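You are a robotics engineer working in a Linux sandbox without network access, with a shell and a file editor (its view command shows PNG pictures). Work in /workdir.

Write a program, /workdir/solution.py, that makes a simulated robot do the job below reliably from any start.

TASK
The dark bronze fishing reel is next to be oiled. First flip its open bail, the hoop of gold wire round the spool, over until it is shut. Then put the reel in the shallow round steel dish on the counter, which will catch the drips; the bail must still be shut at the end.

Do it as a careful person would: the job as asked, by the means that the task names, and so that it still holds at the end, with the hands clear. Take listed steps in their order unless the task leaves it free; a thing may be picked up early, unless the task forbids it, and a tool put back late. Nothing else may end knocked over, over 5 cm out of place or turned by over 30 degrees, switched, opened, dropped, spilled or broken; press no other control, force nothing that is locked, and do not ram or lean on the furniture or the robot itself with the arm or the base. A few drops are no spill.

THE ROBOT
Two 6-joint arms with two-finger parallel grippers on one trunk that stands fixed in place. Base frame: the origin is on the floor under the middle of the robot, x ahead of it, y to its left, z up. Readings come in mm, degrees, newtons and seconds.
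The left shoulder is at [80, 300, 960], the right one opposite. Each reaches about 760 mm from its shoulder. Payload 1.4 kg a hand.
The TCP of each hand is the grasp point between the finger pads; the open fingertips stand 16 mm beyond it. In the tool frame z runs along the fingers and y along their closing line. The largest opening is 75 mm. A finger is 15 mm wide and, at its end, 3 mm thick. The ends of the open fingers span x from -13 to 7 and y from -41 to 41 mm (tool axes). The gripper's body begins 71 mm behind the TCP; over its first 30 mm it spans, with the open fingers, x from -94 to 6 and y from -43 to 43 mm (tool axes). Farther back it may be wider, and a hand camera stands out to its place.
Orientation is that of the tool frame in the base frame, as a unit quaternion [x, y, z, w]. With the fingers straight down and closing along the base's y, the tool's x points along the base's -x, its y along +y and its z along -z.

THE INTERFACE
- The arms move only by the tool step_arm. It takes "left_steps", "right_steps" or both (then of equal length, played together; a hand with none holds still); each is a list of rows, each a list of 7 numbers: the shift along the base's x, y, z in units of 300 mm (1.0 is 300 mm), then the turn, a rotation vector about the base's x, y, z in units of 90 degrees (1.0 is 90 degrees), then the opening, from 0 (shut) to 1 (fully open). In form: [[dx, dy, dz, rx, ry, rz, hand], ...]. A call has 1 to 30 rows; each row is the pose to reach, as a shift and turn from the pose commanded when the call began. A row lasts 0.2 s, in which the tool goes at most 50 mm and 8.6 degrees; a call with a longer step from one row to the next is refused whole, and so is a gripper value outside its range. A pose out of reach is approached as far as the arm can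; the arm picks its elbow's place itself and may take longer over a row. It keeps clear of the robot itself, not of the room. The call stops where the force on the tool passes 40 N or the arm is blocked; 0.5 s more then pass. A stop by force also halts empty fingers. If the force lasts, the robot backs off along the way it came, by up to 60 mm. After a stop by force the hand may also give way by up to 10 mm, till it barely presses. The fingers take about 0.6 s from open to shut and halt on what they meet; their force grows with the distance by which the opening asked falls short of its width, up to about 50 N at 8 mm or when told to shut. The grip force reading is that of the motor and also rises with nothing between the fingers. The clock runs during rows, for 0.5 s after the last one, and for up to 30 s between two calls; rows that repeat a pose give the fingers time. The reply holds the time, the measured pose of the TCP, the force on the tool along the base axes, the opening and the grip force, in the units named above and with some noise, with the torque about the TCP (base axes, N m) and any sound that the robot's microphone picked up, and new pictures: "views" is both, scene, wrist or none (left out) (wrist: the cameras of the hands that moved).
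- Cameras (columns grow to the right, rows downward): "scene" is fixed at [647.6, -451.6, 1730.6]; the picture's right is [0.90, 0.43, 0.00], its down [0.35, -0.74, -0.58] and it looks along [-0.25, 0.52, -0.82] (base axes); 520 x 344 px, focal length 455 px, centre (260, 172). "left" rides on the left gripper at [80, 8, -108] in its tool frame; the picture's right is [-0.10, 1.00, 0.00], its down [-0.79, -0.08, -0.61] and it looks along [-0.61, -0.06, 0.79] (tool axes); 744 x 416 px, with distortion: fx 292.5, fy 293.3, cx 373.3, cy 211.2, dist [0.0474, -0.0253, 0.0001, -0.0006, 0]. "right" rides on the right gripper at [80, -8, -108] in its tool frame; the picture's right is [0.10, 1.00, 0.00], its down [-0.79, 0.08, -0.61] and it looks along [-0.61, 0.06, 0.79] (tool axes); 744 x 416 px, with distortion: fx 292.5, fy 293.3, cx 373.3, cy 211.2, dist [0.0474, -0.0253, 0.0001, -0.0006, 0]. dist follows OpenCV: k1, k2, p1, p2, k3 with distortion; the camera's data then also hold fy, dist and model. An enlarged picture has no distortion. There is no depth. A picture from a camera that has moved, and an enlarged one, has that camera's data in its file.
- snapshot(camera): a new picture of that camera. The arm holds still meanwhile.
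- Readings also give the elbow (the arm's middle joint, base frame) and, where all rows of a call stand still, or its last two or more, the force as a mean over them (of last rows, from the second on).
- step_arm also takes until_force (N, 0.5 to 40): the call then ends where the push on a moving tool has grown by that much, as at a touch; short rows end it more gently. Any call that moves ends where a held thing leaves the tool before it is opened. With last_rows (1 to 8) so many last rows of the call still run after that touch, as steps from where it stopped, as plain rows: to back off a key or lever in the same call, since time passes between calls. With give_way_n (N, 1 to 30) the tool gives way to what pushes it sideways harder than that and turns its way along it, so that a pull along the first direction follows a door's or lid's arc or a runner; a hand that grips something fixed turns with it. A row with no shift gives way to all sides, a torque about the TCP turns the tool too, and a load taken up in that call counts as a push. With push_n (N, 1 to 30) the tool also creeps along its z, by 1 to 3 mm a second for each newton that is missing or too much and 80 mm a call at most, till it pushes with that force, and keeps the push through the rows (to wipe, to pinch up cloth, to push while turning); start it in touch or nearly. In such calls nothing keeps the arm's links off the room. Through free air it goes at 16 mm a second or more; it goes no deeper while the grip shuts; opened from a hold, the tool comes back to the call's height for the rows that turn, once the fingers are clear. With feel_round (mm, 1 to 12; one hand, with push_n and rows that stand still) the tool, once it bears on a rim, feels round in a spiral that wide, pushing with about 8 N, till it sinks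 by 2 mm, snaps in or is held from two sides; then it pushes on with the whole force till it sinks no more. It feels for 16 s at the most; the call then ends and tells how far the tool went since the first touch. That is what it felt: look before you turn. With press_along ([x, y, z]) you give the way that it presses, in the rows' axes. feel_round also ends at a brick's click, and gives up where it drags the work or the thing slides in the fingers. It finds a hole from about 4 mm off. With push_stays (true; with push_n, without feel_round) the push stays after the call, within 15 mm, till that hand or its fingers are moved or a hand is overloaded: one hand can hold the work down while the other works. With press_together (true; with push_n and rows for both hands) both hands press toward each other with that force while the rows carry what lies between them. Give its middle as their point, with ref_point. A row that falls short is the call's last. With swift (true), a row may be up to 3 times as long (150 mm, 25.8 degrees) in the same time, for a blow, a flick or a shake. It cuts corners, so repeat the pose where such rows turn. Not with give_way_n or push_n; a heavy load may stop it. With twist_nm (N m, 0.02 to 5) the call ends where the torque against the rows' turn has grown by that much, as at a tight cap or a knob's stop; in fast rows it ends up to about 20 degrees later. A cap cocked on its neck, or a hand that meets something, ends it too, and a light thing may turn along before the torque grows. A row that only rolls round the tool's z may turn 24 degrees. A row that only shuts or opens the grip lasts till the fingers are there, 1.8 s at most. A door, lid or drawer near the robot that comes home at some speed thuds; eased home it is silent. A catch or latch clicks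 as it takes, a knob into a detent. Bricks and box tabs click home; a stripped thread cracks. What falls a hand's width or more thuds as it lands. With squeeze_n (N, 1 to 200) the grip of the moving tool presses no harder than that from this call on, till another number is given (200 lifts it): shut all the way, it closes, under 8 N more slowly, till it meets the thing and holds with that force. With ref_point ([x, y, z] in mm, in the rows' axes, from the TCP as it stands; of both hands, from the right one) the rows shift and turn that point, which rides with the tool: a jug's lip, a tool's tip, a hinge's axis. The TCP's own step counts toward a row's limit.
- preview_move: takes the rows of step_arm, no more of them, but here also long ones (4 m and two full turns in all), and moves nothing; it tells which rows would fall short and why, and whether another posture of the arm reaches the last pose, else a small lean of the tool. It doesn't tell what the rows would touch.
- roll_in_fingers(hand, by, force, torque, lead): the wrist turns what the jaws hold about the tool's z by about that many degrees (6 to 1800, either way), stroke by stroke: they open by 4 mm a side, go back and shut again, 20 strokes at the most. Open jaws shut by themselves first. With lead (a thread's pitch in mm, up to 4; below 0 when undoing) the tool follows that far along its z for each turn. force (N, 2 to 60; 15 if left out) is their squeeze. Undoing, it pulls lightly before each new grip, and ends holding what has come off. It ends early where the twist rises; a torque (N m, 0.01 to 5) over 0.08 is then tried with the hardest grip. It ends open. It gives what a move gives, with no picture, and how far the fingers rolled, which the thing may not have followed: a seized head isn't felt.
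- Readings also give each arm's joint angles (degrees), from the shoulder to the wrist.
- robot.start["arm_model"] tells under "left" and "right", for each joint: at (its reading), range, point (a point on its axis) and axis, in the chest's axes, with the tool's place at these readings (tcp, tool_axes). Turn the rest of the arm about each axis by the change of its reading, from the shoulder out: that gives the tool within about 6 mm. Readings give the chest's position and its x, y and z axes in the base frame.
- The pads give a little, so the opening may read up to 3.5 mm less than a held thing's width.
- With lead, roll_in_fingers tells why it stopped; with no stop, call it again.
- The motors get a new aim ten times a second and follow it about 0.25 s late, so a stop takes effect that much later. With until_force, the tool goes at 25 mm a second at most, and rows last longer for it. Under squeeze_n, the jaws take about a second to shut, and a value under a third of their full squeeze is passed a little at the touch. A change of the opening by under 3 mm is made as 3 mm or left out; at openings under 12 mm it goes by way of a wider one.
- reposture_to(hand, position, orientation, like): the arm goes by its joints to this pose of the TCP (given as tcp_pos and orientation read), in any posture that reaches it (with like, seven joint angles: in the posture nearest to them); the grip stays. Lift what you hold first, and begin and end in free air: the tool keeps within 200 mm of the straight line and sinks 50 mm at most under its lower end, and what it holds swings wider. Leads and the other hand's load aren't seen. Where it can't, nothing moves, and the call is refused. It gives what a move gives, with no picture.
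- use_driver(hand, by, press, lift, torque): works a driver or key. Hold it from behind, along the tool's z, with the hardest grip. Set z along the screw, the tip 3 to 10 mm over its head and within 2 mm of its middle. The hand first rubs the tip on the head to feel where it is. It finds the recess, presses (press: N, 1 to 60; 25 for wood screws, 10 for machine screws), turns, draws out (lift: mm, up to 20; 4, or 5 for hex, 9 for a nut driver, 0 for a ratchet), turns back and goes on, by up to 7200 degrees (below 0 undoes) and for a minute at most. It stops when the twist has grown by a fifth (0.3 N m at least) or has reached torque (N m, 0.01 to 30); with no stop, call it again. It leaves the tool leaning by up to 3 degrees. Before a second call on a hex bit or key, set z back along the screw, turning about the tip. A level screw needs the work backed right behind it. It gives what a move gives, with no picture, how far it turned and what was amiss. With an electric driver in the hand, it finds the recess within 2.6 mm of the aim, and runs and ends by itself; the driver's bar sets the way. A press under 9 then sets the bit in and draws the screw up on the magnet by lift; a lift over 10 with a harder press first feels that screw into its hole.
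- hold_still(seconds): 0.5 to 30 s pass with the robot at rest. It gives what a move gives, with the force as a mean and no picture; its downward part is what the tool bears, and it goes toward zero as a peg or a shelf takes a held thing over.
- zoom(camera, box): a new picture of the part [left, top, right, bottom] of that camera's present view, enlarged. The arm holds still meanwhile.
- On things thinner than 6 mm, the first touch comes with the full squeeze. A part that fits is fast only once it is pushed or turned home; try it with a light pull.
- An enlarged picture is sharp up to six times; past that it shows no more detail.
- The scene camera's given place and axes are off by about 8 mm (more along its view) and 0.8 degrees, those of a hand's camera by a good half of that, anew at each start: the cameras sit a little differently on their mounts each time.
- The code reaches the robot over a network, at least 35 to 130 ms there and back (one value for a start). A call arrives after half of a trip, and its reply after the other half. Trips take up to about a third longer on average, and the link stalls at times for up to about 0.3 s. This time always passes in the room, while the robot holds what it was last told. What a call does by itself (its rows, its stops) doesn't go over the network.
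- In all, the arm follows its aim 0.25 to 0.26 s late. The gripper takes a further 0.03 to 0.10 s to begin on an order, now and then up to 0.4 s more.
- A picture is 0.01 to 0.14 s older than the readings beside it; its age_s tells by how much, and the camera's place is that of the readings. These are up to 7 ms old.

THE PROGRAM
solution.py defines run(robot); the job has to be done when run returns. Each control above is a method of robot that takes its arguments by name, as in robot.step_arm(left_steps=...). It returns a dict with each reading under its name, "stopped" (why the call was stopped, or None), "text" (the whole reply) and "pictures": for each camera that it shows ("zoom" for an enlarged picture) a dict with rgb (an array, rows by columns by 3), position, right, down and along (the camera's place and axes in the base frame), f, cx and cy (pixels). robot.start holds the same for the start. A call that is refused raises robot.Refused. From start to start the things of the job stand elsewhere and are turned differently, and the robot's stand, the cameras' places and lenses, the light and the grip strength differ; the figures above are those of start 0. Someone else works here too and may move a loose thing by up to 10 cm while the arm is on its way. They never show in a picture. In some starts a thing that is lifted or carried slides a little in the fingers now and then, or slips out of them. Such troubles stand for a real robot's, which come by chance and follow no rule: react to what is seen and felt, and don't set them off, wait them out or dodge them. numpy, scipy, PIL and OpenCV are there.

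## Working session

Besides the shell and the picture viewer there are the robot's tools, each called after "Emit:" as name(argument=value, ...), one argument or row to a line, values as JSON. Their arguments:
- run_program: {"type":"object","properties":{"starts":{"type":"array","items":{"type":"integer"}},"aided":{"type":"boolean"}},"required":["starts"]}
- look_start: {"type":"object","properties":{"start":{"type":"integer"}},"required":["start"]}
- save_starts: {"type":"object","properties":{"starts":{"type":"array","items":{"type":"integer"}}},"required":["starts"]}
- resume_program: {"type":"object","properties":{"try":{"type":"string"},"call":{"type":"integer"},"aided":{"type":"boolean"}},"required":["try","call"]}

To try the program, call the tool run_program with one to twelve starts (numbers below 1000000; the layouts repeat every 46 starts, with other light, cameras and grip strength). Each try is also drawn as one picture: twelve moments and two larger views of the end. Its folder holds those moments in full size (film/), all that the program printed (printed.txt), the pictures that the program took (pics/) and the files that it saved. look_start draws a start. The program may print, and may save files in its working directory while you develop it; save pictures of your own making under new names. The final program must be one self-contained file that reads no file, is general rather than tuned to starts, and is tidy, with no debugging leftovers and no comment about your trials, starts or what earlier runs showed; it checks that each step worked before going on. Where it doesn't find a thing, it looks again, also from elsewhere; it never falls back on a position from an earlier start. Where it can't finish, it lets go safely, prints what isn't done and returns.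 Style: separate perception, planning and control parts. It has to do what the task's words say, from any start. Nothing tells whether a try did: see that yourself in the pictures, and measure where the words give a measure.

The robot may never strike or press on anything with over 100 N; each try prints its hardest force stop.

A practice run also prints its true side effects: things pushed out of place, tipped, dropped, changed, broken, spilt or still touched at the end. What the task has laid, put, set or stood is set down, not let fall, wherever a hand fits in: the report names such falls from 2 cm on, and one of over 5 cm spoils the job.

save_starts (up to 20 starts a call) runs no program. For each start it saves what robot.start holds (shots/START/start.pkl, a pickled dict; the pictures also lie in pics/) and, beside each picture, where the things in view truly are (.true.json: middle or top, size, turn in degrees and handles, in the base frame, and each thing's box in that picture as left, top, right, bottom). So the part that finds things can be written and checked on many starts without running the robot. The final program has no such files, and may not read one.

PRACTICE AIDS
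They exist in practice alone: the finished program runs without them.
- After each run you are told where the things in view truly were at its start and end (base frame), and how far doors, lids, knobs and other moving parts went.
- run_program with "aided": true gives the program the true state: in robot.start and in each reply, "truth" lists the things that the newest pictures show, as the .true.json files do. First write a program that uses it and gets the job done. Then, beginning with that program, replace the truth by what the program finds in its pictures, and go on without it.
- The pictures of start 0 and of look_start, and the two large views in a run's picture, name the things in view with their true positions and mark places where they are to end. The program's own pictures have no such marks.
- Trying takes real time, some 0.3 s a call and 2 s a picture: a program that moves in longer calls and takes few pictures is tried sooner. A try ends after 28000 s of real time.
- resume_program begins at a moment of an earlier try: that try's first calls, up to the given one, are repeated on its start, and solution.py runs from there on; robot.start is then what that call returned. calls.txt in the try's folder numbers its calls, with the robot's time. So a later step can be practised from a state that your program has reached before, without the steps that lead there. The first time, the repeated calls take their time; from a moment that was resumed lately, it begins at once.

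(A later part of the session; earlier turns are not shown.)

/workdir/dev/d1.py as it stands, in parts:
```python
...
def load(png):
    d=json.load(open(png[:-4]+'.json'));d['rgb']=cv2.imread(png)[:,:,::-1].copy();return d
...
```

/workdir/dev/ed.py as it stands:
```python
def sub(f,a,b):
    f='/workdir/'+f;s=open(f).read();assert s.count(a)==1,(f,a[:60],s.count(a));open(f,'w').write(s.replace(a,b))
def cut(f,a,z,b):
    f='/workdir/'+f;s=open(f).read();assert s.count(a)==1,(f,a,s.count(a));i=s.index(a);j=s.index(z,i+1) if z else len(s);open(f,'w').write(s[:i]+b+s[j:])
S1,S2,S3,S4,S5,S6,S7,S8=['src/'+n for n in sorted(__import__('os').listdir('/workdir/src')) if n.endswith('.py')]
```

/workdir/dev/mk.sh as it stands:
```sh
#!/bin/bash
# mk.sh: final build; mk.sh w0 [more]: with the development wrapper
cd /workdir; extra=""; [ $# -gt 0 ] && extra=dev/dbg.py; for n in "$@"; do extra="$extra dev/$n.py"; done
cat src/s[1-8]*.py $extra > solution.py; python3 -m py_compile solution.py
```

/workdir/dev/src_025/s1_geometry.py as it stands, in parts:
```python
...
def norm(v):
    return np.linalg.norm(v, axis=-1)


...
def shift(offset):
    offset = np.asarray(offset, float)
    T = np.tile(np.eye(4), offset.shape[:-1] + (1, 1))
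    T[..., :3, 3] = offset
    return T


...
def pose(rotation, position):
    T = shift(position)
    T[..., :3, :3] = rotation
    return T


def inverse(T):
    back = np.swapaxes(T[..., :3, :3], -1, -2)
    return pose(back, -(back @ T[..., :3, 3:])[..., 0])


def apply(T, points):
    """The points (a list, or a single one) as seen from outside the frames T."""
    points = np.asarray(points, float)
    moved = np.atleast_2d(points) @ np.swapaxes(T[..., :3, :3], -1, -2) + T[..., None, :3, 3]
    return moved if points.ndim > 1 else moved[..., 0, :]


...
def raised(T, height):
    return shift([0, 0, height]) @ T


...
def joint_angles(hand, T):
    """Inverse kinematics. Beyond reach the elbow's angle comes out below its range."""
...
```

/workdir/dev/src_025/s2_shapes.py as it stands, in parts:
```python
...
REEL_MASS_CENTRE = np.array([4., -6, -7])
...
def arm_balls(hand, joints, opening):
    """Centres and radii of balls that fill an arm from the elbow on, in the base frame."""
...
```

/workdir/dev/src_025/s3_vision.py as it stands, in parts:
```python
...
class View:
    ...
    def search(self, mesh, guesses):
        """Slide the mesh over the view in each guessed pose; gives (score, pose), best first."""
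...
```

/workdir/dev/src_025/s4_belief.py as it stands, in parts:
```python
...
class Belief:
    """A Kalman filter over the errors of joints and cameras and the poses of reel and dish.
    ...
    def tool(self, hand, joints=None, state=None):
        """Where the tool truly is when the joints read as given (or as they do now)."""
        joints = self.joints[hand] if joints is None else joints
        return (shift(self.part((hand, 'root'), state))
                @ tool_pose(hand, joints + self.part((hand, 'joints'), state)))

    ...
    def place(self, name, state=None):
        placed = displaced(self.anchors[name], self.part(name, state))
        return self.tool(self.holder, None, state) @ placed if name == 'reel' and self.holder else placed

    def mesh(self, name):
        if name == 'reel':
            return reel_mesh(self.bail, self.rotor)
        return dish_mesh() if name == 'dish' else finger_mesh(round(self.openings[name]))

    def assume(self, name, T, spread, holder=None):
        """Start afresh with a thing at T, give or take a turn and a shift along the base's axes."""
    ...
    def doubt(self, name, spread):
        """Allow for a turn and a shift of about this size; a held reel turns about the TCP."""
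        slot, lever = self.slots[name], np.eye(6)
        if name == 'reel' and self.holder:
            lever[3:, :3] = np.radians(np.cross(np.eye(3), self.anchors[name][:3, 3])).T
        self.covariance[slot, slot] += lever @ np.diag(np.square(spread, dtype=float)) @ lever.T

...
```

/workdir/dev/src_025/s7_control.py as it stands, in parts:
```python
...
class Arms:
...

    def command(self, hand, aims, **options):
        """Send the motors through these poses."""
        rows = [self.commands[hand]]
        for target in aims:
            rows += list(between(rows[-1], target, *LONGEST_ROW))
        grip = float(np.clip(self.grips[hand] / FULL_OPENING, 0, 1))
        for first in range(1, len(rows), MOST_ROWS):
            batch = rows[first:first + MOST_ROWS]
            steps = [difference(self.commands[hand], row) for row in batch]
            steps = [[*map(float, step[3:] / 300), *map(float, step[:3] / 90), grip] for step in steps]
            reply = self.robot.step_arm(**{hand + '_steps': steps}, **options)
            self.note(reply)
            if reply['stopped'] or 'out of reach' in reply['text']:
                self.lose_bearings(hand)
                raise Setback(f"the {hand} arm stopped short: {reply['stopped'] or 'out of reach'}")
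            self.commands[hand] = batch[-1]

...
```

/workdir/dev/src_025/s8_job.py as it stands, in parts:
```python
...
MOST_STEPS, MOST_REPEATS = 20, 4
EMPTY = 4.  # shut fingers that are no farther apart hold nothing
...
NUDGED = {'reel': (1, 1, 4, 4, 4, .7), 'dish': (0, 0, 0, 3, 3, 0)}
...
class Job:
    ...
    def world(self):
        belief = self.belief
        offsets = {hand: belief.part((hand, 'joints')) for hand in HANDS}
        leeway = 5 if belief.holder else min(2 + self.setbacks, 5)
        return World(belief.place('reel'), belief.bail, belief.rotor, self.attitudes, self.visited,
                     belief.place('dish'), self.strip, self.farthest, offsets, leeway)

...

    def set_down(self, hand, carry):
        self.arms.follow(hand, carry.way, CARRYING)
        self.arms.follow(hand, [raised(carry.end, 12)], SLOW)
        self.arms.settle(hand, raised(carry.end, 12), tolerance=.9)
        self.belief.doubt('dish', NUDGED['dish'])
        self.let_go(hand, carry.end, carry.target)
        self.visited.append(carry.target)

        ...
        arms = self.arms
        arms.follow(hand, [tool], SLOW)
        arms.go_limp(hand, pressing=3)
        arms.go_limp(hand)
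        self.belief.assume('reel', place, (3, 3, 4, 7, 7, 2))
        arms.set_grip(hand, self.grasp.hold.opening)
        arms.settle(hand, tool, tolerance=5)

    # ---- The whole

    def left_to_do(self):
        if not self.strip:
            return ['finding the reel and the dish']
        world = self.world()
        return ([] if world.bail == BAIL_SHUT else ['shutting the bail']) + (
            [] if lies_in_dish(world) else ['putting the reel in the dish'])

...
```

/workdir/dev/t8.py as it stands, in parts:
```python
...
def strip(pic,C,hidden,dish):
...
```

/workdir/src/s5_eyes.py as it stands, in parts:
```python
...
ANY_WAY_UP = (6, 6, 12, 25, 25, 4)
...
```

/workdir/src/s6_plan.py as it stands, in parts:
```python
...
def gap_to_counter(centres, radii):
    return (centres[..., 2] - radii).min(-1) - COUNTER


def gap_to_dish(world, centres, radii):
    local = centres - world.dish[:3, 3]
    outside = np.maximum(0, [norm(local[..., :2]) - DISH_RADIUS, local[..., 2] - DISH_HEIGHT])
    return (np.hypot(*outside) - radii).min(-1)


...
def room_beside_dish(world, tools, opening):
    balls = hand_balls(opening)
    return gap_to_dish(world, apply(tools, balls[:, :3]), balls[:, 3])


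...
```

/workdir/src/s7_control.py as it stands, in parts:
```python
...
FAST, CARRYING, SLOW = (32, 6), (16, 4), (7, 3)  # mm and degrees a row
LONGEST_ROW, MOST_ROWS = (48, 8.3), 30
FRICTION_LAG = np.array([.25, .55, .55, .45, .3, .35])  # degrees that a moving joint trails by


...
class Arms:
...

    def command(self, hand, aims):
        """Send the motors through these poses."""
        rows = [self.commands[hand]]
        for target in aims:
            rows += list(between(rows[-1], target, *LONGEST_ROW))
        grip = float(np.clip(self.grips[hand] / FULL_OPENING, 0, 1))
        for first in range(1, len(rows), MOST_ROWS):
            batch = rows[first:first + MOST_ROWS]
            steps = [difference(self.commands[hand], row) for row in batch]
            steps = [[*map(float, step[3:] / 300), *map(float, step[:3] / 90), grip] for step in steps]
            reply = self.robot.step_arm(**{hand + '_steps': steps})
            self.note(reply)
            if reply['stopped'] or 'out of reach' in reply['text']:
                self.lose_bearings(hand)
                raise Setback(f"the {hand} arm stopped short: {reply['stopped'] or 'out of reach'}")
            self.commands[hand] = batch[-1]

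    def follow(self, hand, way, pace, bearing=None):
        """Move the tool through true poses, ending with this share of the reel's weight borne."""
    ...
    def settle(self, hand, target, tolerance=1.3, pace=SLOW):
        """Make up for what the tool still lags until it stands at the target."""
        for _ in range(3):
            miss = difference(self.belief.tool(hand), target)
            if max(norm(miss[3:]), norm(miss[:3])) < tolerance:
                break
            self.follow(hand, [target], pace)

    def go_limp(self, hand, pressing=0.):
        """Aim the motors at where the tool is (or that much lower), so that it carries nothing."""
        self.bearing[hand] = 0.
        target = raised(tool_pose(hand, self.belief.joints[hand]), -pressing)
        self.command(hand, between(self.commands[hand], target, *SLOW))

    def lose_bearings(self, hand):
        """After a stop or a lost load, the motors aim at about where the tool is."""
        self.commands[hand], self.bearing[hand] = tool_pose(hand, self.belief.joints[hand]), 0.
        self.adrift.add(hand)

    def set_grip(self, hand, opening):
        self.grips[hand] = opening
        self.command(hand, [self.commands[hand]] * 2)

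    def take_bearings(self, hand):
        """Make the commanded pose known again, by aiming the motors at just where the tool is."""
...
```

View /workdir/runs/026_start200/film.png

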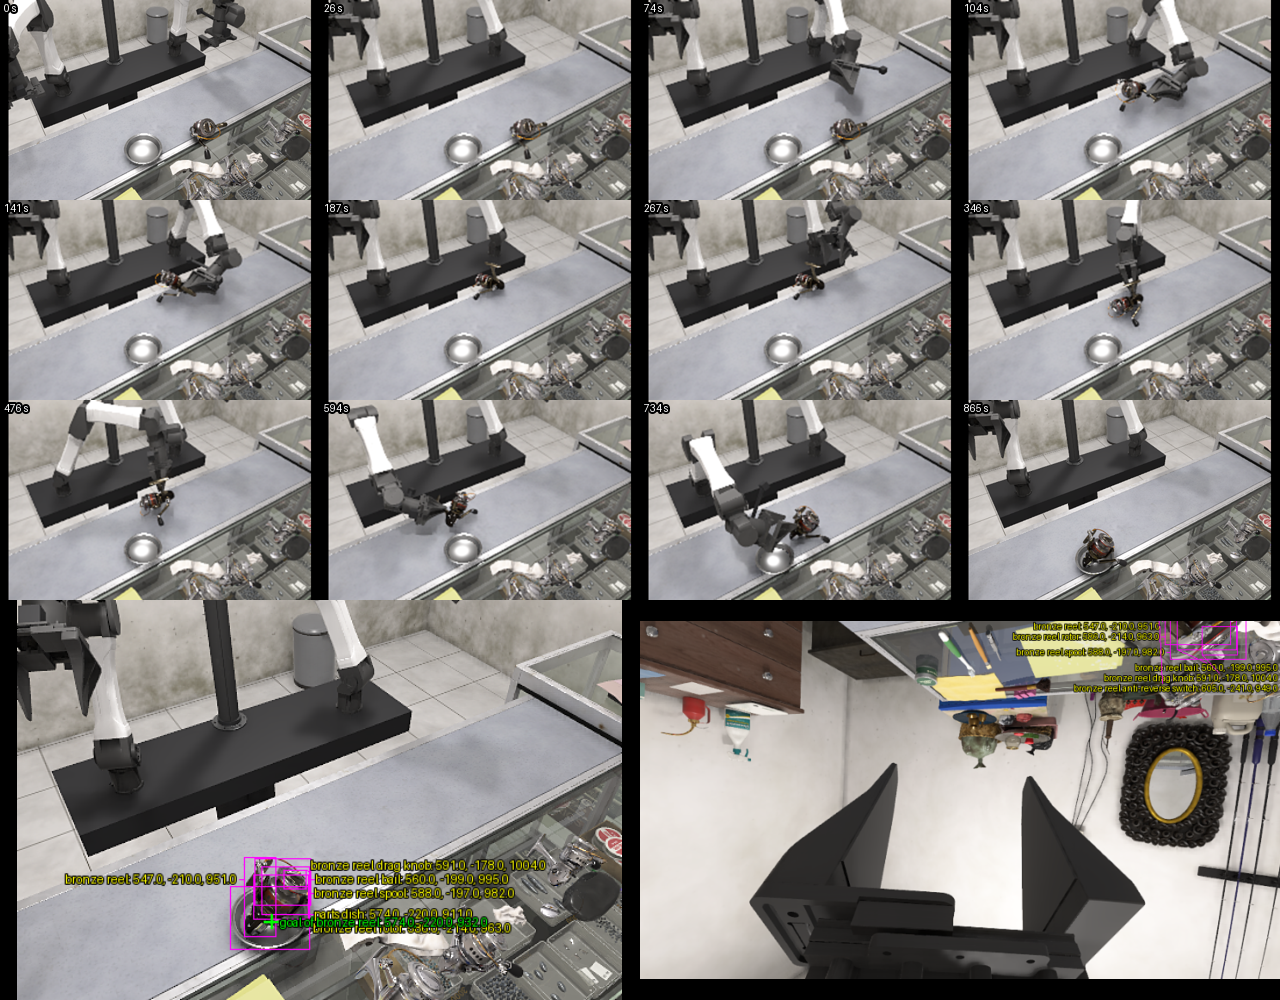

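```bash
cd /workdir; cat dev/c1.py; python3 dev/c1.py 026_start200 left 26 52; python3 dev/c1.py 026_start200 right 254 275; python3 dev/c1.py 026_start200 right 290 299
```

```text
import pickle,sys,numpy as np
np.set_printoptions(precision=1,suppress=True,linewidth=200)
C=pickle.load(open(f'/workdir/runs/{sys.argv[1]}/calls.pkl','rb'));h=sys.argv[2]
for i in range(int(sys.argv[3]),int(sys.argv[4])):
    k,kw,o=C[i]
    if h+'_tcp_pos' in o: print(i,k[:6],len(kw.get(h+'_steps',[])),'t',o.get('t'),np.array(o[h+'_tcp_pos']),'F',np.array(o[h+'_force']),'open',o[h+'_opening'],'gf',o[h+'_gripper_force'],np.array(o[h+'_joint angles']).round(),[l[:80] for l in o['text'].split('\n') if 'sound' in l or 'heard' in l])
    else: print(i,k)
26 step_a 2 t 91.6 [613.1  60.7 929.7] F [ 0.6 -0.5  1.5] open 12.4 gf 59.0 [ 19.  36.   0.  98. -14.  90.  88.] []
27 step_a 2 t 92.6 [613.   59.7 932.5] F [ 3.1 -0.2 -4.3] open 12.4 gf 59.4 [ 19.  35.   0.  98. -15.  90.  88.] []
28 step_a 3 t 93.8 [611.5  61.6 957.6] F [-1.3  0.3 -7.5] open 12.0 gf 59.2 [19. 33.  0. 95. -7. 90. 88.] []
29 hold_s 0 t 94.9 [611.5  61.6 957.6] F [ 0.4 -0.1 -6.8] open 12.0 gf 59.0 [19. 33.  0. 95. -7. 90. 88.] []
30 zoom
31 step_a 24 t 103.9 [467.2  80.7 972.4] F [-7.9 -2.2 -2.2] open 12.0 gf 58.6 [  7.  31.   0. 100.   6.  22.  44.] []
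32 hold_s 0 t 105.0 [467.2  80.7 972.5] F [-3.8 -1.2 -2.9] open 12.0 gf 59.1 [  7.  31.   0. 100.   6.  22.  44.] []
33 hold_s 0 t 106.1 [467.2  80.7 972.5] F [-4.4 -1.7 -2.5] open 12.0 gf 58.9 [  7.  31.   0. 100.   6.  22.  44.] []
34 zoom
35 snapshot
36 step_a 9 t 118.9 [ 442.2   81.5 1021.7] F [ 3.5  0.4 -5.1] open 12.0 gf 59.4 [10. 19.  0. 96. 30. 36. 40.] []
37 hold_s 0 t 119.9 [ 442.2   81.5 1021.7] F [ 2.4  0.8 -4.8] open 12.0 gf 59.1 [10. 19.  0. 96. 30. 36. 40.] []
38 hold_s 0 t 121.0 [ 442.2   81.4 1021.8] F [ 2.6 -0.1 -5.8] open 12.0 gf 59.3 [10. 19.  0. 96. 30. 36. 40.] []
39 zoom
40 step_a 1 t 125.7 [ 441.    82.4 1021.6] F [ 1.2  0.8 -6.9] open 11.8 gf 58.5 [10. 19.  0. 96. 31. 37. 40.] []
41 step_a 12 t 128.9 [450.2  80.7 985.8] F [-2.3  1.2  5.1] open 11.5 gf 59.2 [  9.  22.   0. 105.  10.  32.  43.] []
42 step_a 7 t 130.9 [448.1  79.7 984.2] F [1.1 2.8 7.4] open 11.5 gf 59.3 [  9.  22.   0. 106.   9.  30.  43.] []
43 step_a 6 t 132.7 [444.6  77.9 982.2] F [1.9 4.7 8.4] open 11.5 gf 58.8 [  9.  22.   0. 106.   9.  30.  43.] []
44 step_a 6 t 134.5 [441.7  75.9 981.1] F [7.7 5.  7.9] open 11.5 gf 58.7 [  9.  23.   0. 106.   9.  29.  44.] []
45 step_a 8 t 136.7 [440.8  76.  979.6] F [5.4 4.9 9.7] open 11.5 gf 58.7 [  9.  23.   0. 107.   8.  29.  44.] []
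46 step_a 7 t 138.7 [441.2  76.7 981.6] F [-2.7  0.6  0. ] open 11.5 gf 58.8 [  9.  23.   0. 107.   8.  28.  44.] []
47 step_a 1 t 139.4 [441.4  76.8 981.8] F [-2.2 -0.2  0.7] open 11.5 gf 59.0 [  9.  23.   0. 107.   8.  28.  44.] []
48 step_a 2 t 141.0 [443.2  78.2 979.4] F [ 0.2  0.3 -0.2] open 30.2 gf 4.1 [  9.  23.   0. 107.   8.  29.  43.] []
49 step_a 7 t 142.1 [444.8  81.6 959.1] F [ 0.9 -0.2 -2.2] open 29.8 gf 1.3 [  9.  24.   0. 107.   9.  32.  41.] []
50 step_a 2 t 143.0 [445.3  82.3 958.7] F [1.2 0.6 0. ] open 29.6 gf 0.1 [  9.  24.   0. 107.   9.  32.  41.] []
51 step_a 8 t 145.3 [432.3 131.2 977.2] F [ 0.1 -0.7 -2. ] open 29.6 gf 0.1 [  2.  20.   0. 106.  25.  29.  30.] []
254 step_a 4 t 704.0 [472.4 -26.5 986. ] F [ 2.7 -0.3  0.9] open 74.5 gf 0.1 [15. 35.  0. 84. 40. 36. 96.] []
255 step_a 1 t 704.8 [470.8 -27.7 982. ] F [-7.1 -1.8 -0.3] open 74.5 gf 0.0 [15. 35.  0. 84. 41. 36. 96.] []
256 step_a 1 t 705.6 [471.2 -27.2 981.2] F [-6.4 -1.8 -1. ] open 74.5 gf 0.2 [15. 35.  0. 84. 41. 36. 96.] []
257 step_a 2 t 707.2 [471.9 -27.  980.9] F [-4.6 -0.7 -0.5] open 55.4 gf 58.8 [15. 35.  0. 84. 41. 37. 96.] []
258 step_a 1 t 708.1 [471.5 -26.8 984.6] F [ 2.  -1.  -4.5] open 55.4 gf 58.3 [15. 35.  0. 83. 42. 36. 96.] []
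259 step_a 2 t 709.1 [ 474.3  -26.5 1008.2] F [ 7.5  0.8 -5.6] open 55.4 gf 58.6 [15. 35.  0. 78. 48. 37. 96.] []
260 hold_s 0 t 710.4 [ 474.4  -26.4 1008.2] F [ 0.  -0.7 -7.3] open 55.4 gf 58.8 [15. 35.  0. 78. 48. 37. 96.] []
261 zoom
262 step_a 19 t 718.6 [ 527.6  -99.5 1036.1] F [ 6.  -0.8  1. ] open 10.5 gf 59.3 [ 5. 33.  0. 76. 44. 37. 98.] []
263 hold_s 0 t 719.7 [ 527.6  -99.4 1035.9] F [ 2.3 -0.6  1. ] open 10.5 gf 58.8 [ 5. 33.  0. 76. 44. 37. 98.] []
264 repost 0 t 720.5 [ 527.7  -99.7 1036. ] F [1.6 1.2 0.1] open 10.5 gf 58.9 [ 5. 33.  0. 76. 44. 37. 98.] []
265 step_a 1 t 721.3 [ 527.6  -98.8 1038.1] F [ 2.4  0.5 -4.2] open 10.5 gf 59.2 [ 5. 33.  0. 76. 44. 37. 98.] []
266 hold_s 0 t 722.4 [ 527.9  -99.3 1038. ] F [ 0.   0.8 -3.6] open 10.5 gf 58.8 [ 5. 33.  0. 76. 44. 37. 98.] []
267 step_a 7 t 724.3 [ 532.3  -96.  1035. ] F [ 5.3 -1.4  5.4] open 10.5 gf 59.3 [ 5. 33.  0. 82. 31. 32. 99.] []
268 step_a 4 t 725.7 [ 532.1  -97.  1036.2] F [-1.4 -0.1  1.3] open 10.5 gf 58.5 [ 5. 33.  0. 82. 31. 32. 99.] []
269 step_a 1 t 726.5 [ 532.5  -98.  1036.5] F [-1.7  0.9  0.1] open 10.5 gf 58.9 [ 4. 33.  0. 82. 31. 32. 99.] []
270 step_a 2 t 727.9 [ 531.9  -97.8 1034.7] F [-0.5 -0.2 -0.5] open 75.0 gf 0.0 [ 5. 33.  0. 82. 31. 32. 99.] []
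271 step_a 7 t 729.9 [ 530.5 -100.1 1003.6] F [ 1.4 -0.3  1.9] open 75.0 gf 0.6 [ 5. 34.  0. 84. 32. 36. 99.] []
272 step_a 3 t 731.1 [ 528.8 -100.2  989.4] F [-5.9 -0.4  2.9] open 75.0 gf 0.2 [ 5. 35.  0. 84. 33. 37. 99.] []
273 step_a 2 t 732.0 [ 529.  -100.2  988.4] F [-3.1 -0.4  1.7] open 75.0 gf 0.2 [ 5. 35.  0. 84. 33. 37. 99.] []
274 step_a 8 t 734.2 [ 521.  -145.8 1007.8] F [-0.8  1.6 -2.1] open 75.0 gf 0.0 [-1. 34.  0. 80. 47. 35. 90.] []
290 step_a 1 t 775.4 [541.3 -57.8 995.4] F [-4.9 -4.6 -1.1] open 75.0 gf 0.0 [ 38.  43.   0.  53.  50. 131.   3.] []
291 step_a 1 t 776.2 [541.6 -57.7 995.6] F [ 0.5 -0.2  1.5] open 75.0 gf 0.1 [ 38.  44.   0.  51.  51. 131.   4.] []
292 step_a 2 t 777.4 [542.5 -58.5 996.2] F [-1.5 -1.5  1.2] open 57.1 gf 59.1 [ 38.  44.   0.  50.  51. 131.   3.] []
293 step_a 1 t 778.2 [542.3 -57.8 998.1] F [-1.1  0.  -4.5] open 57.1 gf 59.1 [ 38.  44.   0.  50.  51. 132.   3.] []
294 step_a 3 t 779.9 [ 546.5  -59.6 1044.9] F [4.4 4.7 1.5] open 0.0 gf 44.9 [ 38.  47.   0.  35.  61. 132.   3.] []
295 hold_s 0 t 781.0 [ 546.5  -59.6 1044.8] F [3.4 3.8 2.6] open 0.0 gf 45.6 [ 38.  48.   0.  35.  62. 132.   3.] []
296 hold_s 0 t 782.0 [ 546.5  -59.6 1044.7] F [2.8 2.5 2.4] open 0.0 gf 45.4 [ 38.  48.   0.  35.  61. 132.   3.] []
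297 repost 0 t 782.8 [ 546.1  -59.4 1044.6] F [2.7 4.2 2.7] open 0.0 gf 45.1 [ 38.  47.   0.  35.  62. 132.   3.] []
298 step_a 2 t 784.2 [ 546.4  -59.7 1047.2] F [-2.5 -1.7 -1.8] open 74.5 gf 0.0 [ 38.  47.   0.  34.  62. 132.   3.] []
```

View /workdir/runs/026_start200/fits0.png

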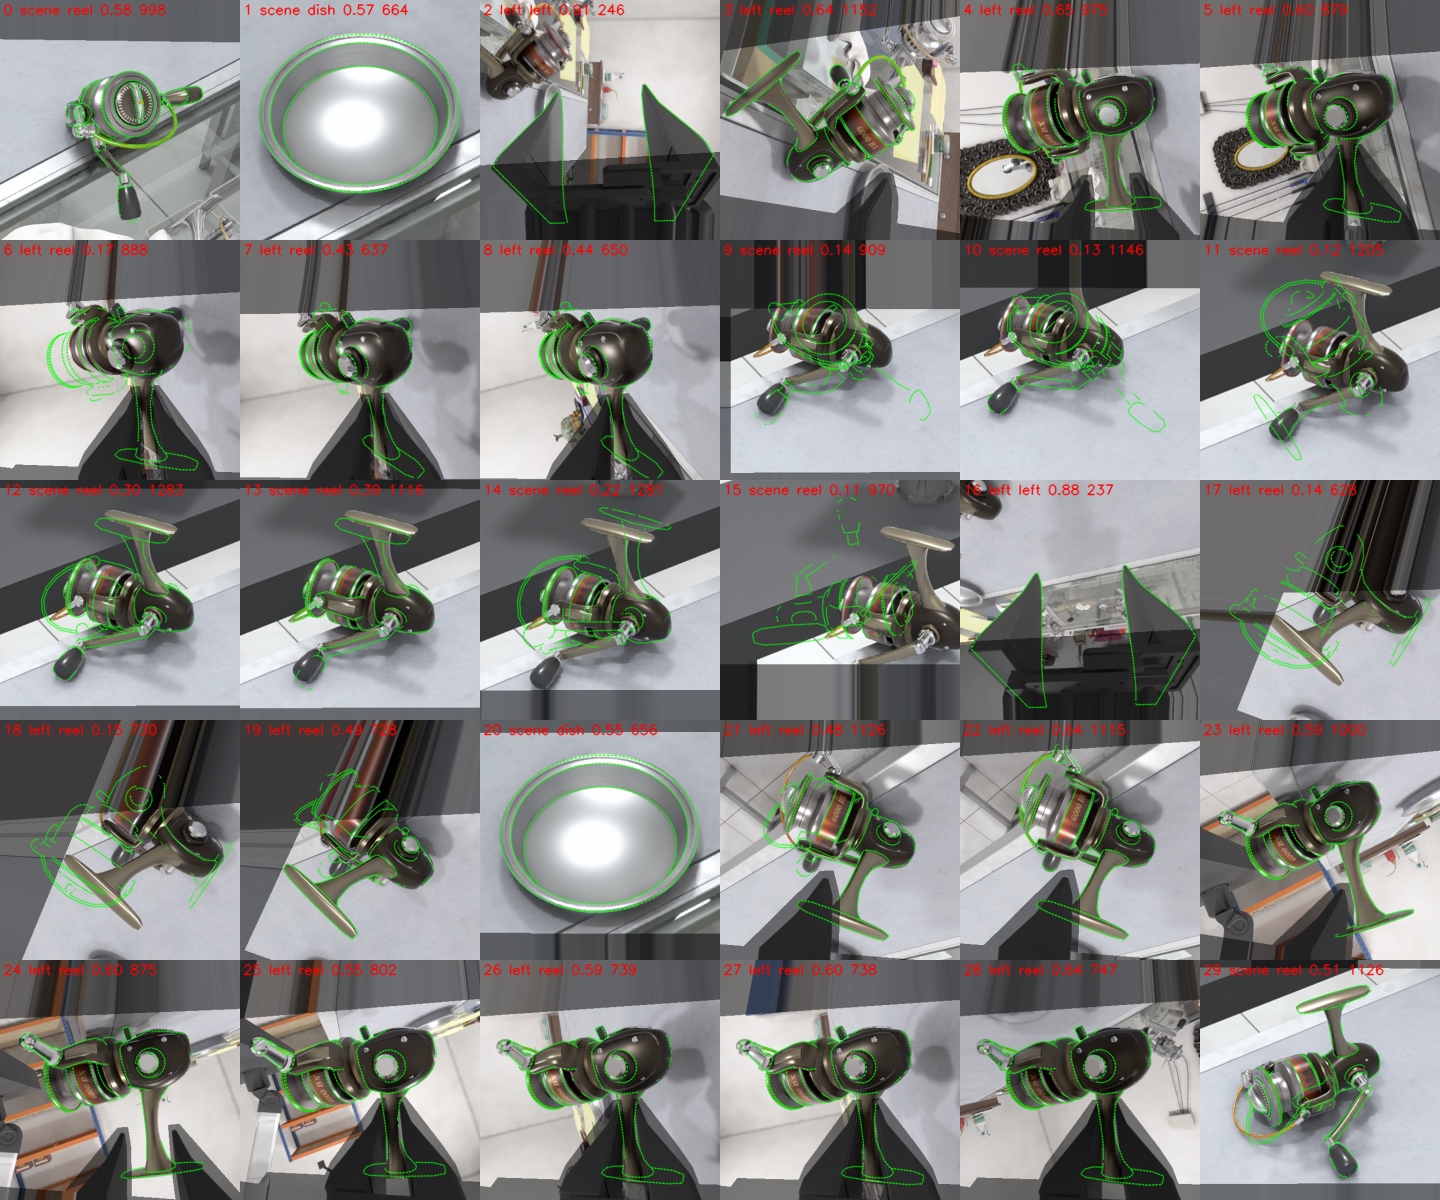

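```bash
cd /workdir; grep -l "slipped\|left the tool" runs/*/printed.txt; python3 - <<'EOF'
import glob,re,numpy as np
for d in sorted(glob.glob('/workdir/runs/02[3-6]*/notes.txt')):
    L=open(d).read().split('\n');out=[];cur=None
    for l in L:
        if 'pick_up' in l: g=l.split()[-1]
        if 'deliver' in l: cur=[]
        elif cur is not None and ' reel ' in l and ' d [' in l and 'ok' in l:
            v=np.array(re.search(r' d \[(.*?)\]',l).group(1).split(),float);cur.append('%d/%d'%(np.linalg.norm(v[:3]),np.linalg.norm(v[3:])))
        elif cur is not None and ('set_down' in l or 'put_down' in l): out.append(g+' '+','.join(cur));cur=None
    print(d.split('/')[-2],' | '.join(out))
EOF
cut -c1-150 runs/026_start202/notes.txt | head -32
```

```text
runs/022_start113/printed.txt
runs/024_start121/printed.txt
runs/024_start133/printed.txt
runs/024_start134/printed.txt
runs/026_start200/printed.txt
024_start113 Tl(179,17) 3/4,5/4 | Lr(-64,40) 1/1,0/0
024_start114 Tl(-164,15) 5/4,25/21,29/18,1/1 | Sl(-172,24) 1/0,2/1 | Tl(147,17) 2/1,1/1 | Tr(163,18) 2/1,1/1 | Tr(115,19) 11/8,0/0,0/0,0/0,0/0
024_start118 Tl(179,17) 0/1,20/19 | Lr(-64,40) 0/0,0/0
024_start119 Tl(179,17) 1/2,11/7 | Sl(-116,20) 0/0,0/0 | Lr(-71,24) 1/3,0/0
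024_start121 Ll(61,37)  | Ll(55,31) 0/1,0/0
024_start124 Sl(-97,25) 4/1,12/5 | Ll(-64,40) 0/1,0/0
024_start127 Tl(179,17) 1/2,1/0 | Lr(-64,40) 2/1,0/0
024_start129 Tl(179,17) 1/4,21/19 | Lr(-78,30) 3/1,0/0
024_start133 Ll(81,33)  | Ll(61,37) 0/0,1/0
024_start134 Ll(0,50)  | Lr(67,21) 0/4,0/0,0/0
025_start160 Tl(179,17) 1/1,0/0 | Sr(-97,25) 4/2,0/0 | Sl(-116,20) 0/1,0/0 | Sl(-116,20) 0/1,0/0 | Lr(-71,24) 2/2,0/0
025_start161 Tl(147,17) 1/3,0/0 | Ll(67,21) 0/1,0/0
025_start165 Tl(179,17) 1/2,0/0 | Sr(-97,25) 4/1,0/0 | Lr(-64,40) 0/2,0/0
025_start169 Ll(61,15) 1/2,0/0
025_start171 Lr(-64,40) 0/0,0/0
025_start172 Lr(-64,40) 0/3,0/0
025_start174 Ll(61,37) 0/1,0/0
025_start176 Lr(-64,40) 0/2,0/0
025_start177 Ll(23,49) 0/1,0/0
025_start178 Lr(-21,46) 0/1,0/0
025_start181 Ll(67,21) 3/0,1/0
025_start183 Lr(-64,18) 0/1,0/0
026_start184 Sr(-97,25) 4/1,2/0 | Lr(-78,30) 0/0,0/0
026_start188 Ll(55,31) 0/1,1/0
026_start190 Lr(55,31) 0/0,0/0
026_start191 Tr(163,18) 0/1,4/5,0/0 | Lr(61,37) 0/3,0/0
026_start192 Lr(0,50) 0/2,0/0
026_start193 Ll(55,31) 1/0,0/0
026_start197 Tl(147,17) 5/6,0/0 | Ll(61,37) 0/1,0/0
026_start198 Ll(-64,40) 0/1,0/0
026_start199 Lr(-78,30) 1/2,0/0
026_start200 Tl(163,28) 12/10,27/14,0/0 | Tl(146,27) 1/1,10/6,1/0,0/0 | Tr(115,19) 2/2,10/8,2/5 | Tr(115,19) 2/4,8/6,1/1 | Sr(151,35)  | Lr(89,39)  | Lr(89,39) 1/1,0/0
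026_start201 Ll(67,21) 0/2,0/0
026_start202 Ll(67,21) 0/1,0/0
c0 t0 survey 
c6 t12 find scene reel
   #0 c8 scene reel 0.69 1211 ok bail 118 0 d [-0.2 -0.2 -5.  -0.8 -0.   0. ] 
c8 t12 find scene dish
   #1 c10 scene dish 0.69 686 ok  d [-0.  -0.   0.  -2.9  2.2  0.1] 
c11 t12 choose_step 
c11 t12 inspect left reel
   #2 c14 left left 0.83 242 ok  d  
   #3 c15 left reel 0.65 975 ok bail 118 0 d [ 0.  -0.  -0.5  1.  10.3  0.1] 
c15 t66 flip Fl(62,27)
   #4 c18 left left 0.73 254 ok  d  
   #5 c19 left reel 0.70 1235 ok bail 118 0 d [ 0.8  0.2  0.2 -3.5  6.4 -0.1] 
c27 t89 back_out 
c29 t92 survey 
   #7 c33 scene reel 0.71 1238 ok bail 118 -1 d [-0.4  0.   0.3 -0.7  0.7  0. ] 
   #8 c34 scene dish 0.69 697 ok  d [ 0.   0.  -0.   0.1 -0.1  0. ] 
c34 t101 choose_step 
c34 t101 inspect left reel
   #9 c37 left reel 0.71 1217 ok bail 118 -1 d [-0.1 -0.1 -0.3  0.2 -0.5  0.5] 
c37 t122 flip Fl(62,27)
   #10 c40 left reel 0.69 1182 ok bail 118 -1 d [ 0.2 -0.1  0.2  1.2  1.5 -0.2] 
c47 t139 back_out 
c49 t142 survey 
   #11 c53 scene reel 0.73 1118 ok bail 0 -1 d [-0.1 -0.1  0.2 -0.4  0.2 -0.1] 
   #12 c54 scene dish 0.69 696 ok  d [ 0.  -0.  -0.   0.  -0.1  0. ] 
c54 t151 choose_step 
c54 t151 inspect left dish
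   #13 c57 left dish 0.57 661 ok  d [ 0.   0.  -0.  -3.1  0.6  0.3] 
c57 t163 inspect left reel
   #14 c60 left reel 0.64 924 ok bail 0 -1 d [0.3 0.3 0.1 0.5 1.8 0.5] 
c60 t168 pick_up Ll(67,21)
   #15 c63 left reel 0.73 817 ok bail 0 -1 d [-0.1  0.2 -0.2  0.6 -1.2 -0.9] 
```

```bash
cd /workdir; cat dev/dv.py; cat > /tmp/g.py <<'EOF'
exec(open('/workdir/dev/dv.py').read())
C=pickle.load(open('/workdir/runs/026_start200/calls.pkl','rb'));LOG=pickle.load(open('/workdir/runs/026_start200/log.pkl','rb'))
b=Belief();b.__dict__.update(LOG[56][3])
class W: dish=shift([557,-179,900])
for i in range(256,275):
    o=C[i][2]
    if 'right_tcp_pos' not in o: continue
    q=joint_angles('right',pose(Rotation.from_quat(o['right_orientation']).as_matrix(),o['right_tcp_pos']))
    T=b.tool('right',q);c,r=arm_balls('right',joint_angles('right',T),round(o['right_opening']))
    b.joints['right']=q;P=apply(b.place('reel'),b.mesh('reel').corners)
    print(i,T[:3,3],'arm-dish',gap_to_dish(W,c,r).round(),'counter',gap_to_counter(c,r).round(),'reel-dish',gap_to_dish(W,P,0).round(),gap_to_counter(P,0).round(),b.place('reel')[:3,3])
EOF
python3 /tmp/g.py
```

```text
import sys,glob,pickle,json,time,os
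_src=''.join(open(f).read() for f in sorted(glob.glob('/workdir/src/s*.py')))
exec(compile(_src,'src','exec'))
exec(open('/workdir/dev/dbg.py').read())
256 [471.8 -33.1 975.3] arm-dish 20.0 counter 32.0 reel-dish 48.0 0.0 [478.6 -42.8 958.1]
257 [472.5 -33.  975. ] arm-dish 19.0 counter 34.0 reel-dish 48.0 1.0 [479.2 -42.7 957.8]
258 [472.1 -32.8 978.7] arm-dish 23.0 counter 38.0 reel-dish 49.0 4.0 [478.8 -42.4 961.5]
259 [ 474.8  -32.5 1002.4] arm-dish 46.0 counter 62.0 reel-dish 50.0 28.0 [481.2 -42.3 985.2]
260 [ 474.9  -32.4 1002.4] arm-dish 46.0 counter 62.0 reel-dish 50.0 28.0 [481.3 -42.2 985.2]
262 [ 527.8 -104.8 1029.1] arm-dish 65.0 counter 88.0 reel-dish 33.0 47.0 [ 534.1 -115.5 1012.4]
263 [ 527.8 -104.7 1028.9] arm-dish 64.0 counter 87.0 reel-dish 33.0 47.0 [ 534.2 -115.4 1012.2]
264 [ 527.9 -105.  1029. ] arm-dish 64.0 counter 87.0 reel-dish 33.0 47.0 [ 534.2 -115.7 1012.3]
265 [ 527.8 -104.1 1031.1] arm-dish 66.0 counter 89.0 reel-dish 35.0 49.0 [ 534.3 -114.8 1014.4]
266 [ 528.1 -104.6 1031. ] arm-dish 66.0 counter 89.0 reel-dish 35.0 49.0 [ 534.6 -115.3 1014.3]
267 [ 534.1 -101.1 1027.3] arm-dish 51.0 counter 74.0 reel-dish 28.0 33.0 [ 542.7 -110.1 1010.6]
268 [ 534.  -102.  1028.5] arm-dish 52.0 counter 75.0 reel-dish 28.0 34.0 [ 542.7 -111.  1011.8]
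269 [ 534.4 -103.  1028.8] arm-dish 52.0 counter 75.0 reel-dish 28.0 34.0 [ 543.  -112.  1012.1]
270 [ 533.7 -102.8 1027.1] arm-dish 43.0 counter 66.0 reel-dish 28.0 33.0 [ 542.3 -111.8 1010.3]
271 [ 531.3 -105.3  996.2] arm-dish 23.0 counter 45.0 reel-dish 0.0 10.0 [ 538.3 -115.6  979.5]
272 [ 529.2 -105.5  982.2] arm-dish 13.0 counter 34.0 reel-dish 0.0 -1.0 [ 535.6 -116.1  965.5]
273 [ 529.3 -105.5  981.2] arm-dish 12.0 counter 34.0 reel-dish 0.0 -1.0 [ 535.8 -116.1  964.5]
274 [ 520.2 -150.5 1002.2] arm-dish 46.0 counter 56.0 reel-dish 6.0 21.0 [ 526.4 -161.3  985.4]
```

```bash
cd /workdir; cat > /tmp/e.py <<'EOF'
exec(open('dev/ed.py').read())
# squeeze
sub(S7,"def command(self, hand, aims):","def command(self, hand, aims, **options):")
sub(S7,"self.robot.step_arm(**{hand + '_steps': steps})","self.robot.step_arm(**{hand + '_steps': steps}, **options)")
sub(S7,'''    def set_grip(self, hand, opening):
        self.grips[hand] = opening
        self.command(hand, [self.commands[hand]] * 2)
''','''    def set_grip(self, hand, opening, squeeze=FIRM):
        self.grips[hand] = opening
        self.command(hand, [self.commands[hand]] * 2, squeeze_n=squeeze)
''')
sub(S7,'''LONGEST_ROW, MOST_ROWS = (48, 8.3), 30
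''','''LONGEST_ROW, MOST_ROWS = (48, 8.3), 30
FIRM, LOOSE = 200, 9  # newtons of squeeze: no limit, and such that the reel is held but can pivot
''')
cut(S8,"    def set_down(self, hand, carry):","    # ---- The whole",'''    def lower(self, hand, tool):
        """Go down to a pose. A reel that hangs askew meets the ground sooner, and is let pivot on it."""
        belief, arms = self.belief, self.arms
        points = apply(tool @ inverse(belief.tool(hand)) @ belief.place('reel'), belief.mesh('reel').corners)
        sooner = -gap_to_counter(points, 0)
        arms.follow(hand, [raised(tool, max(0, sooner - 4))], SLOW)
        if belief.tool(hand)[2, 3] > tool[2, 3] + PROPPED:
            arms.set_grip(hand, 0, LOOSE)
            arms.follow(hand, [tool], SLOW)

    def set_down(self, hand, carry):
        self.arms.follow(hand, carry.way, CARRYING)
        self.lower(hand, raised(carry.end, 12))
        self.arms.settle(hand, raised(carry.end, 12), tolerance=.9)
        self.belief.doubt('dish', NUDGED['dish'])
        self.let_go(hand, carry.end, carry.target)
        self.visited.append(carry.target)

    def put_down(self, hand):
        """Set down whatever the fingers still hold right where it is."""
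        belief, tool = self.belief, self.belief.tool(hand)
        reel = tool @ inverse(self.grasp.pose)
        height = gap_to_counter(apply(reel, belief.mesh('reel').corners), 0)
        if belief.openings[hand] > EMPTY:
            self.let_go(hand, raised(tool, -height), raised(reel, -height))
        else:
            self.arms.lose_bearings(hand)
            self.arms.take_bearings(hand)
        belief.assume('reel', raised(reel, -height), ANY_WAY_UP)

    def let_go(self, hand, tool, place):
        """Lower the reel till its weight is off the hand, then open and stay with it as it settles."""
        arms = self.arms
        self.lower(hand, tool)
        arms.go_limp(hand, pressing=3)
        arms.go_limp(hand)
        self.belief.assume('reel', place, (3, 3, 4, 7, 7, 2))
        arms.set_grip(hand, self.grasp.hold.opening)
        arms.settle(hand, tool, tolerance=5)

''')
EOF
python3 - <<'EOF'
import glob,pickle,numpy as np,re
# how far above the planned end does the tool stand after the last lowering, in normal set-downs?
for d in sorted(glob.glob('/workdir/runs/02[56]*')):
    C=pickle.load(open(d+'/calls.pkl','rb'));L=open(d+'/notes.txt').read().split('\n');out=[]
    for i,l in enumerate(L):
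        if 'set_down' in l:
            a=int(l.split()[0][1:]);b=int([m for m in L[i:] if 'back_out' in m][0].split()[0][1:])
            h='left' if 'left_steps' in C[a+1][1] else 'right'
            z=[C[k][2][h+'_tcp_pos'][2] for k in range(a,b+1)];dz=float(l.replace(']))','').split(',')[-1])
            out.append(' '.join('%d'%round(x-z[0]-dz) for x in z))
    print(d[-3:],' | '.join(out))
EOF
```

```text
Traceback (most recent call last):
  File "<stdin>", line 9, in <module>
KeyError: 'left_tcp_pos'
```

```bash
cd /workdir; python3 - <<'EOF'
import glob,pickle,numpy as np,re
for d in sorted(glob.glob('/workdir/runs/02[56]*')):
    C=pickle.load(open(d+'/calls.pkl','rb'));L=open(d+'/notes.txt').read().split('\n');out=[]
    for i,l in enumerate(L):
        if 'set_down' in l:
            a=int(l.split()[0][1:]);b=int([m for m in L[i:] if 'back_out' in m][0].split()[0][1:])
            h='left' if 'left_steps' in C[a+1][1] else 'right'
            z=[C[k][2][h+'_tcp_pos'][2] for k in range(a-1,b+1) if h+'_tcp_pos' in C[k][2]];dz=float(l.replace(']))','').split(',')[-1])
            out.append(' '.join('%d'%round(x-z[0]-dz) for x in z))
    print(d[-3:],' | '.join(out))
EOF
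```

```text
160 27 32 27 10 10 10 5 2 1 1 | 28 30 12 11 13 13 6 1 1 1 | 35 34 12 12 11 11 3 2 2 2 | 36 34 17 11 6 9 6 2 2 2 | 28 28 19 10 10 10 3 -1 0 0
161 28 30 17 15 13 12 3 1 1 1 | 30 32 21 11 10 11 6 3 3 3
165 26 30 17 12 3 2 2 2 | 36 35 11 9 10 12 2 0 0 0 | 36 35 8 8 9 10 3 0 0 0
169 37 36 10 8 9 13 4 1 2 1
171 34 34 13 12 3 3 3 3
172 34 34 11 1 0 0 0
174 36 37 8 7 8 12 6 2 2 2
176 34 33 14 9 9 13 3 1 1 2
177 35 34 13 12 11 11 2 -1 0 0
178 29 31 16 12 1 -3 -3 -3
181 32 34 14 11 12 6 1 1 1
183 28 31 15 14 13 9 1 -1 -1 -1
184 37 37 11 10 9 11 5 3 3 2 | 29 30 16 9 10 10 2 -1 -1 -1
188 36 34 4 10 11 11 3 0 1 1
190 31 35 10 9 10 10 4 -3 -3 -3
191 36 35 12 11 10 10 2 -3 -3 -3 | 32 33 13 12 -1 -2 -1 -2
192 33 36 12 11 9 11 -1 -2 -1 -1
193 38 35 8 10 10 10 5 1 1 1
197 36 38 14 10 11 13 3 1 1 1 | 35 33 6 8 9 12 4 1 1 1
198 37 33 11 11 11 7 3 1 1 1
199 30 29 16 10 11 0 -1 -1 -1
200 91 91 55 54 52 51 49 51 51 49 29 | 46 46 14 14 13 12 1 -1 -1 -2 | 35 45 7 9 9 14 4 2 2 2 | 33 34 10 10 10 11 5 3 3 3 | 28 31 13 11 11 16 4 1 1 1
201 37 36 10 12 3 1 1 1
202 40 36 11 9 10 10 4 0 0 0
```

```bash
cd /workdir; python3 - <<'EOF'
s=open('/tmp/e.py').read()
s=s[:s.index('cut(S8,')]
s+='''cut(S8,"    def set_down(self, hand, carry):","    # ---- The whole",\'\'\'    def first_touch(self, hand, tool):
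        """The pose, this one or above it if the reel hangs askew, at which the reel meets the counter."""
        reel = tool @ inverse(self.belief.tool(hand)) @ self.belief.place('reel')
        return raised(tool, max(0, -self.height_of(reel) - 4))

    def set_down(self, hand, carry):
        hover = raised(self.first_touch(hand, carry.end), 12)
        self.arms.follow(hand, carry.way, CARRYING)
        self.arms.follow(hand, [hover], SLOW)
        self.arms.settle(hand, hover, tolerance=.9)
        self.belief.doubt('dish', NUDGED['dish'])
        self.let_go(hand, carry.end, carry.target)
        self.visited.append(carry.target)

    def put_down(self, hand):
        """Set down whatever the fingers still hold right where it is, keeping the hand off the dish."""
        belief, tool = self.belief, self.belief.tool(hand)
        reel = tool @ inverse(self.grasp.pose)
        height = self.height_of(reel)
        if belief.openings[hand] > EMPTY:
            ends = (raised(tool, -drop) for drop in np.arange(height, 0, -3))
            free = (end for end in ends if room_beside_dish(self.world(), end, self.grasp.hold.opening) > 2)
            self.let_go(hand, next(free, tool), raised(reel, -height))
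        else:
            self.arms.lose_bearings(hand)
            self.arms.take_bearings(hand)
        belief.assume('reel', raised(reel, -height), ANY_WAY_UP)

    def let_go(self, hand, tool, place):
        """Lower the reel till its weight is off the hand, then open and stay with it as it settles.

        A reel that props the hand up is first held loosely, so that it pivots down as the hand sinks.
        """
        arms = self.arms
        arms.follow(hand, [self.first_touch(hand, tool)], SLOW)
        if self.belief.tool(hand)[2, 3] > tool[2, 3] + PROPPED:
            arms.set_grip(hand, 0, LOOSE)
            arms.settle(hand, tool, tolerance=5)
        arms.go_limp(hand, pressing=3)
        arms.go_limp(hand)
        self.belief.assume('reel', place, (3, 3, 4, 7, 7, 2))
        arms.set_grip(hand, self.grasp.hold.opening)
        arms.settle(hand, tool, tolerance=5)

\'\'\')
sub(S8,\'\'\'        belief, tool = self.belief, self.belief.tool(hand)
        height = gap_to_counter(apply(belief.place('reel'), belief.mesh('reel').corners), 0)
\'\'\',\'\'\'        tool, height = self.belief.tool(hand), self.height_of(self.belief.place('reel'))
\'\'\')
sub(S8,\'\'\'    def check_on(self, name, *cameras):\'\'\',\'\'\'    def height_of(self, reel):
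        """How far over the counter the reel's lowest point is in this pose."""
        return gap_to_counter(apply(reel, self.belief.mesh('reel').corners), 0)

    def check_on(self, name, *cameras):\'\'\')
sub(S8,"MOST_STEPS, MOST_REPEATS = 20, 4\\nEMPTY = 4.  # shut fingers that are no farther apart hold nothing\\n","MOST_STEPS, MOST_REPEATS = 30, 4\\nEMPTY = 4.  # shut fingers that are no farther apart hold nothing\\nPROPPED = 10.  # a hand that stays this far over its goal is held up by something\\n")
sub(S6,\'\'\'        self.in_dish = kinds == 0
\'\'\',\'\'\'        self.in_dish = kinds == 0
        from_edge = apply(self.places, REEL_MASS_CENTRE)[:, 0] - world.strip[0]
        self.risks = np.where(self.in_dish, 0, (np.maximum(0, SAFE_FROM_EDGE - from_edge) / 35) ** 2)
\'\'\')
sub(S6,"        return np.repeat(costs, self.sizes)\\n","        return np.repeat(costs, self.sizes) + self.risks\\n")
sub(S6,"MOVE_COST = 5.\\n","SAFE_FROM_EDGE = 120.  # a reel that topples this far from the counter's edge stays on it\\nMOVE_COST = 5.\\n")
'''
exec(s)
EOF
dev/mk.sh w0; export OMP_NUM_THREADS=1; timeout 560 python3 dev/p3.py "[0,7,13,16,21,22,23,25,27,29,30,32,35,37,42,45]" "range(2)" "" v
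```

```text
OK  0: 541,25,-29 r0  Sr(-97,25 s6.7)>594,-252,-119 Fr(-35,7) Lr(-64,40 s7.0)
OK  0: 551,26,-23 r0  Sr(-97,25 s6.4)>594,-246,-121 Fr(-23,2) Lr(-64,40 s7.1)
OK  7: 577,171,32 r0  Tr(163,18 s7.9)>569,-5,90 Fl(28,5) Ll(55,31 s7.3)
OK  7: 578,176,33 r0  Tr(163,18 s8.0)>494,-3,120 Fl(-2,13) Lr(61,37 s4.6)
OK  13: 657,212,37 r0  Tl(147,17 s8.6)>595,157,78 Fl(49,6) Ll(61,37 s5.3)
OK  13: 657,203,30 r0  Tl(147,17 s8.8)>592,153,76 Fl(49,6) Ll(61,37 s5.2)
OK  16: 615,17,-1 r0  Tr(179,17 s5.2)>507,49,75 Fl(30,13) Ll(55,31 s5.9)
OK  16: 612,17,0 r0  Tr(179,17 s5.4)>456,101,61 Fl(40,15) Ll(67,21 s5.4)
OK  21: 630,189,9 r0  Tl(132,15 s7.9)>539,46,60 Fl(58,4) Ll(61,37 s4.8)
OK  21: 630,191,6 r0  Tl(132,15 s7.6)>569,100,90 Fl(30,13) Ll(61,37 s6.5)
OK  22: 668,110,-37 r0  Tl(179,17 s6.2)>662,3,-45 Sr(-97,25 s7.5)>700,-352,-132 Fr(-50,1) Lr(-78,30 s7.9)
OK  22: 667,104,-40 r0  Tl(179,17 s6.0)>672,3,-43 Sr(-97,25 s7.4)>642,-1,-102 Fr(-40,11) Lr(-78,30 s7.9)
OK  23: 768,105,44 r0  Tl(147,17 s8.5)>628,297,90 Fl(49,6) Ll(61,37 s5.2)
OK  23: 763,97,41 r0  Tl(147,17 s8.6)>623,244,91 Fl(49,6) Ll(61,37 s5.7)
OK  25: 644,150,53 r0  Fl(71,11) Ll(67,21 s4.7)
OK  25: 636,149,54 r0  Fl(63,9) Ll(67,21 s4.7)
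OK  27: 676,171,-38 r0  Tl(179,17 s5.6)>650,1,-48 Sr(-97,25 s7.6)>673,-344,-134 Fr(-50,1) Lr(-64,40 s7.4)
OK  27: 679,174,-37 r0  Tl(179,17 s5.6)>643,7,-48 Sr(-97,25 s7.6)>681,-354,-133 Fr(-50,1) Lr(-64,40 s7.4)
OK  29: 576,167,80 r0  Fl(49,6) Ll(61,37 s5.3)
OK  29: 582,172,81 r0  Fl(49,6) Ll(61,37 s5.4)
OK  30: 554,163,-165 r0  Fr(30,13) Ll(-64,40 s6.9)
OK  30: 550,171,-166 r0  Fr(30,13) Ll(-64,40 s6.8)
OK  32: 592,126,-51 r0  Sl(-97,25 s4.4)>549,200,-121 Fr(0,13) Ll(-64,40 s6.3)
OK  32: 587,121,-49 r0  Sl(-97,25 s4.2)>551,-100,-132 Fr(9,18) Lr(20,45 s4.3)
OK  35: 647,202,-26 r0  Tl(179,17 s6.2)>492,-4,-77 Fr(-35,7) Lr(-46,47 s5.1)
OK  35: 639,198,-25 r0  Tl(179,17 s6.2)>467,53,-80 Fr(-41,11) Lr(-46,47 s5.8)
OK  37: 655,170,-49 r0  Sl(-97,25 s5.0)>632,-50,-132 Fr(-5,10) Lr(-59,34 s7.5)
OK  37: 650,170,-46 r0  Tl(179,17 s4.7)>633,256,-46 Sl(-97,25 s5.3)>631,-41,-150 Fr(30,13) Lr(-21,46 s7.1)
OK  42: 575,205,152 r0  Fl(-2,13) Lr(61,15 s8.2)
OK  42: 565,201,150 r0  Fl(-2,13) Lr(61,15 s7.9)
OK  45: 617,165,-103 r0  Fr(-27,5) Lr(-64,18 s8.8)
OK  45: 625,172,-99 r0  Fl(-60,17) Ll(-64,18 s6.2)
32 of 32 steps 2.84375 setbacks 0
```

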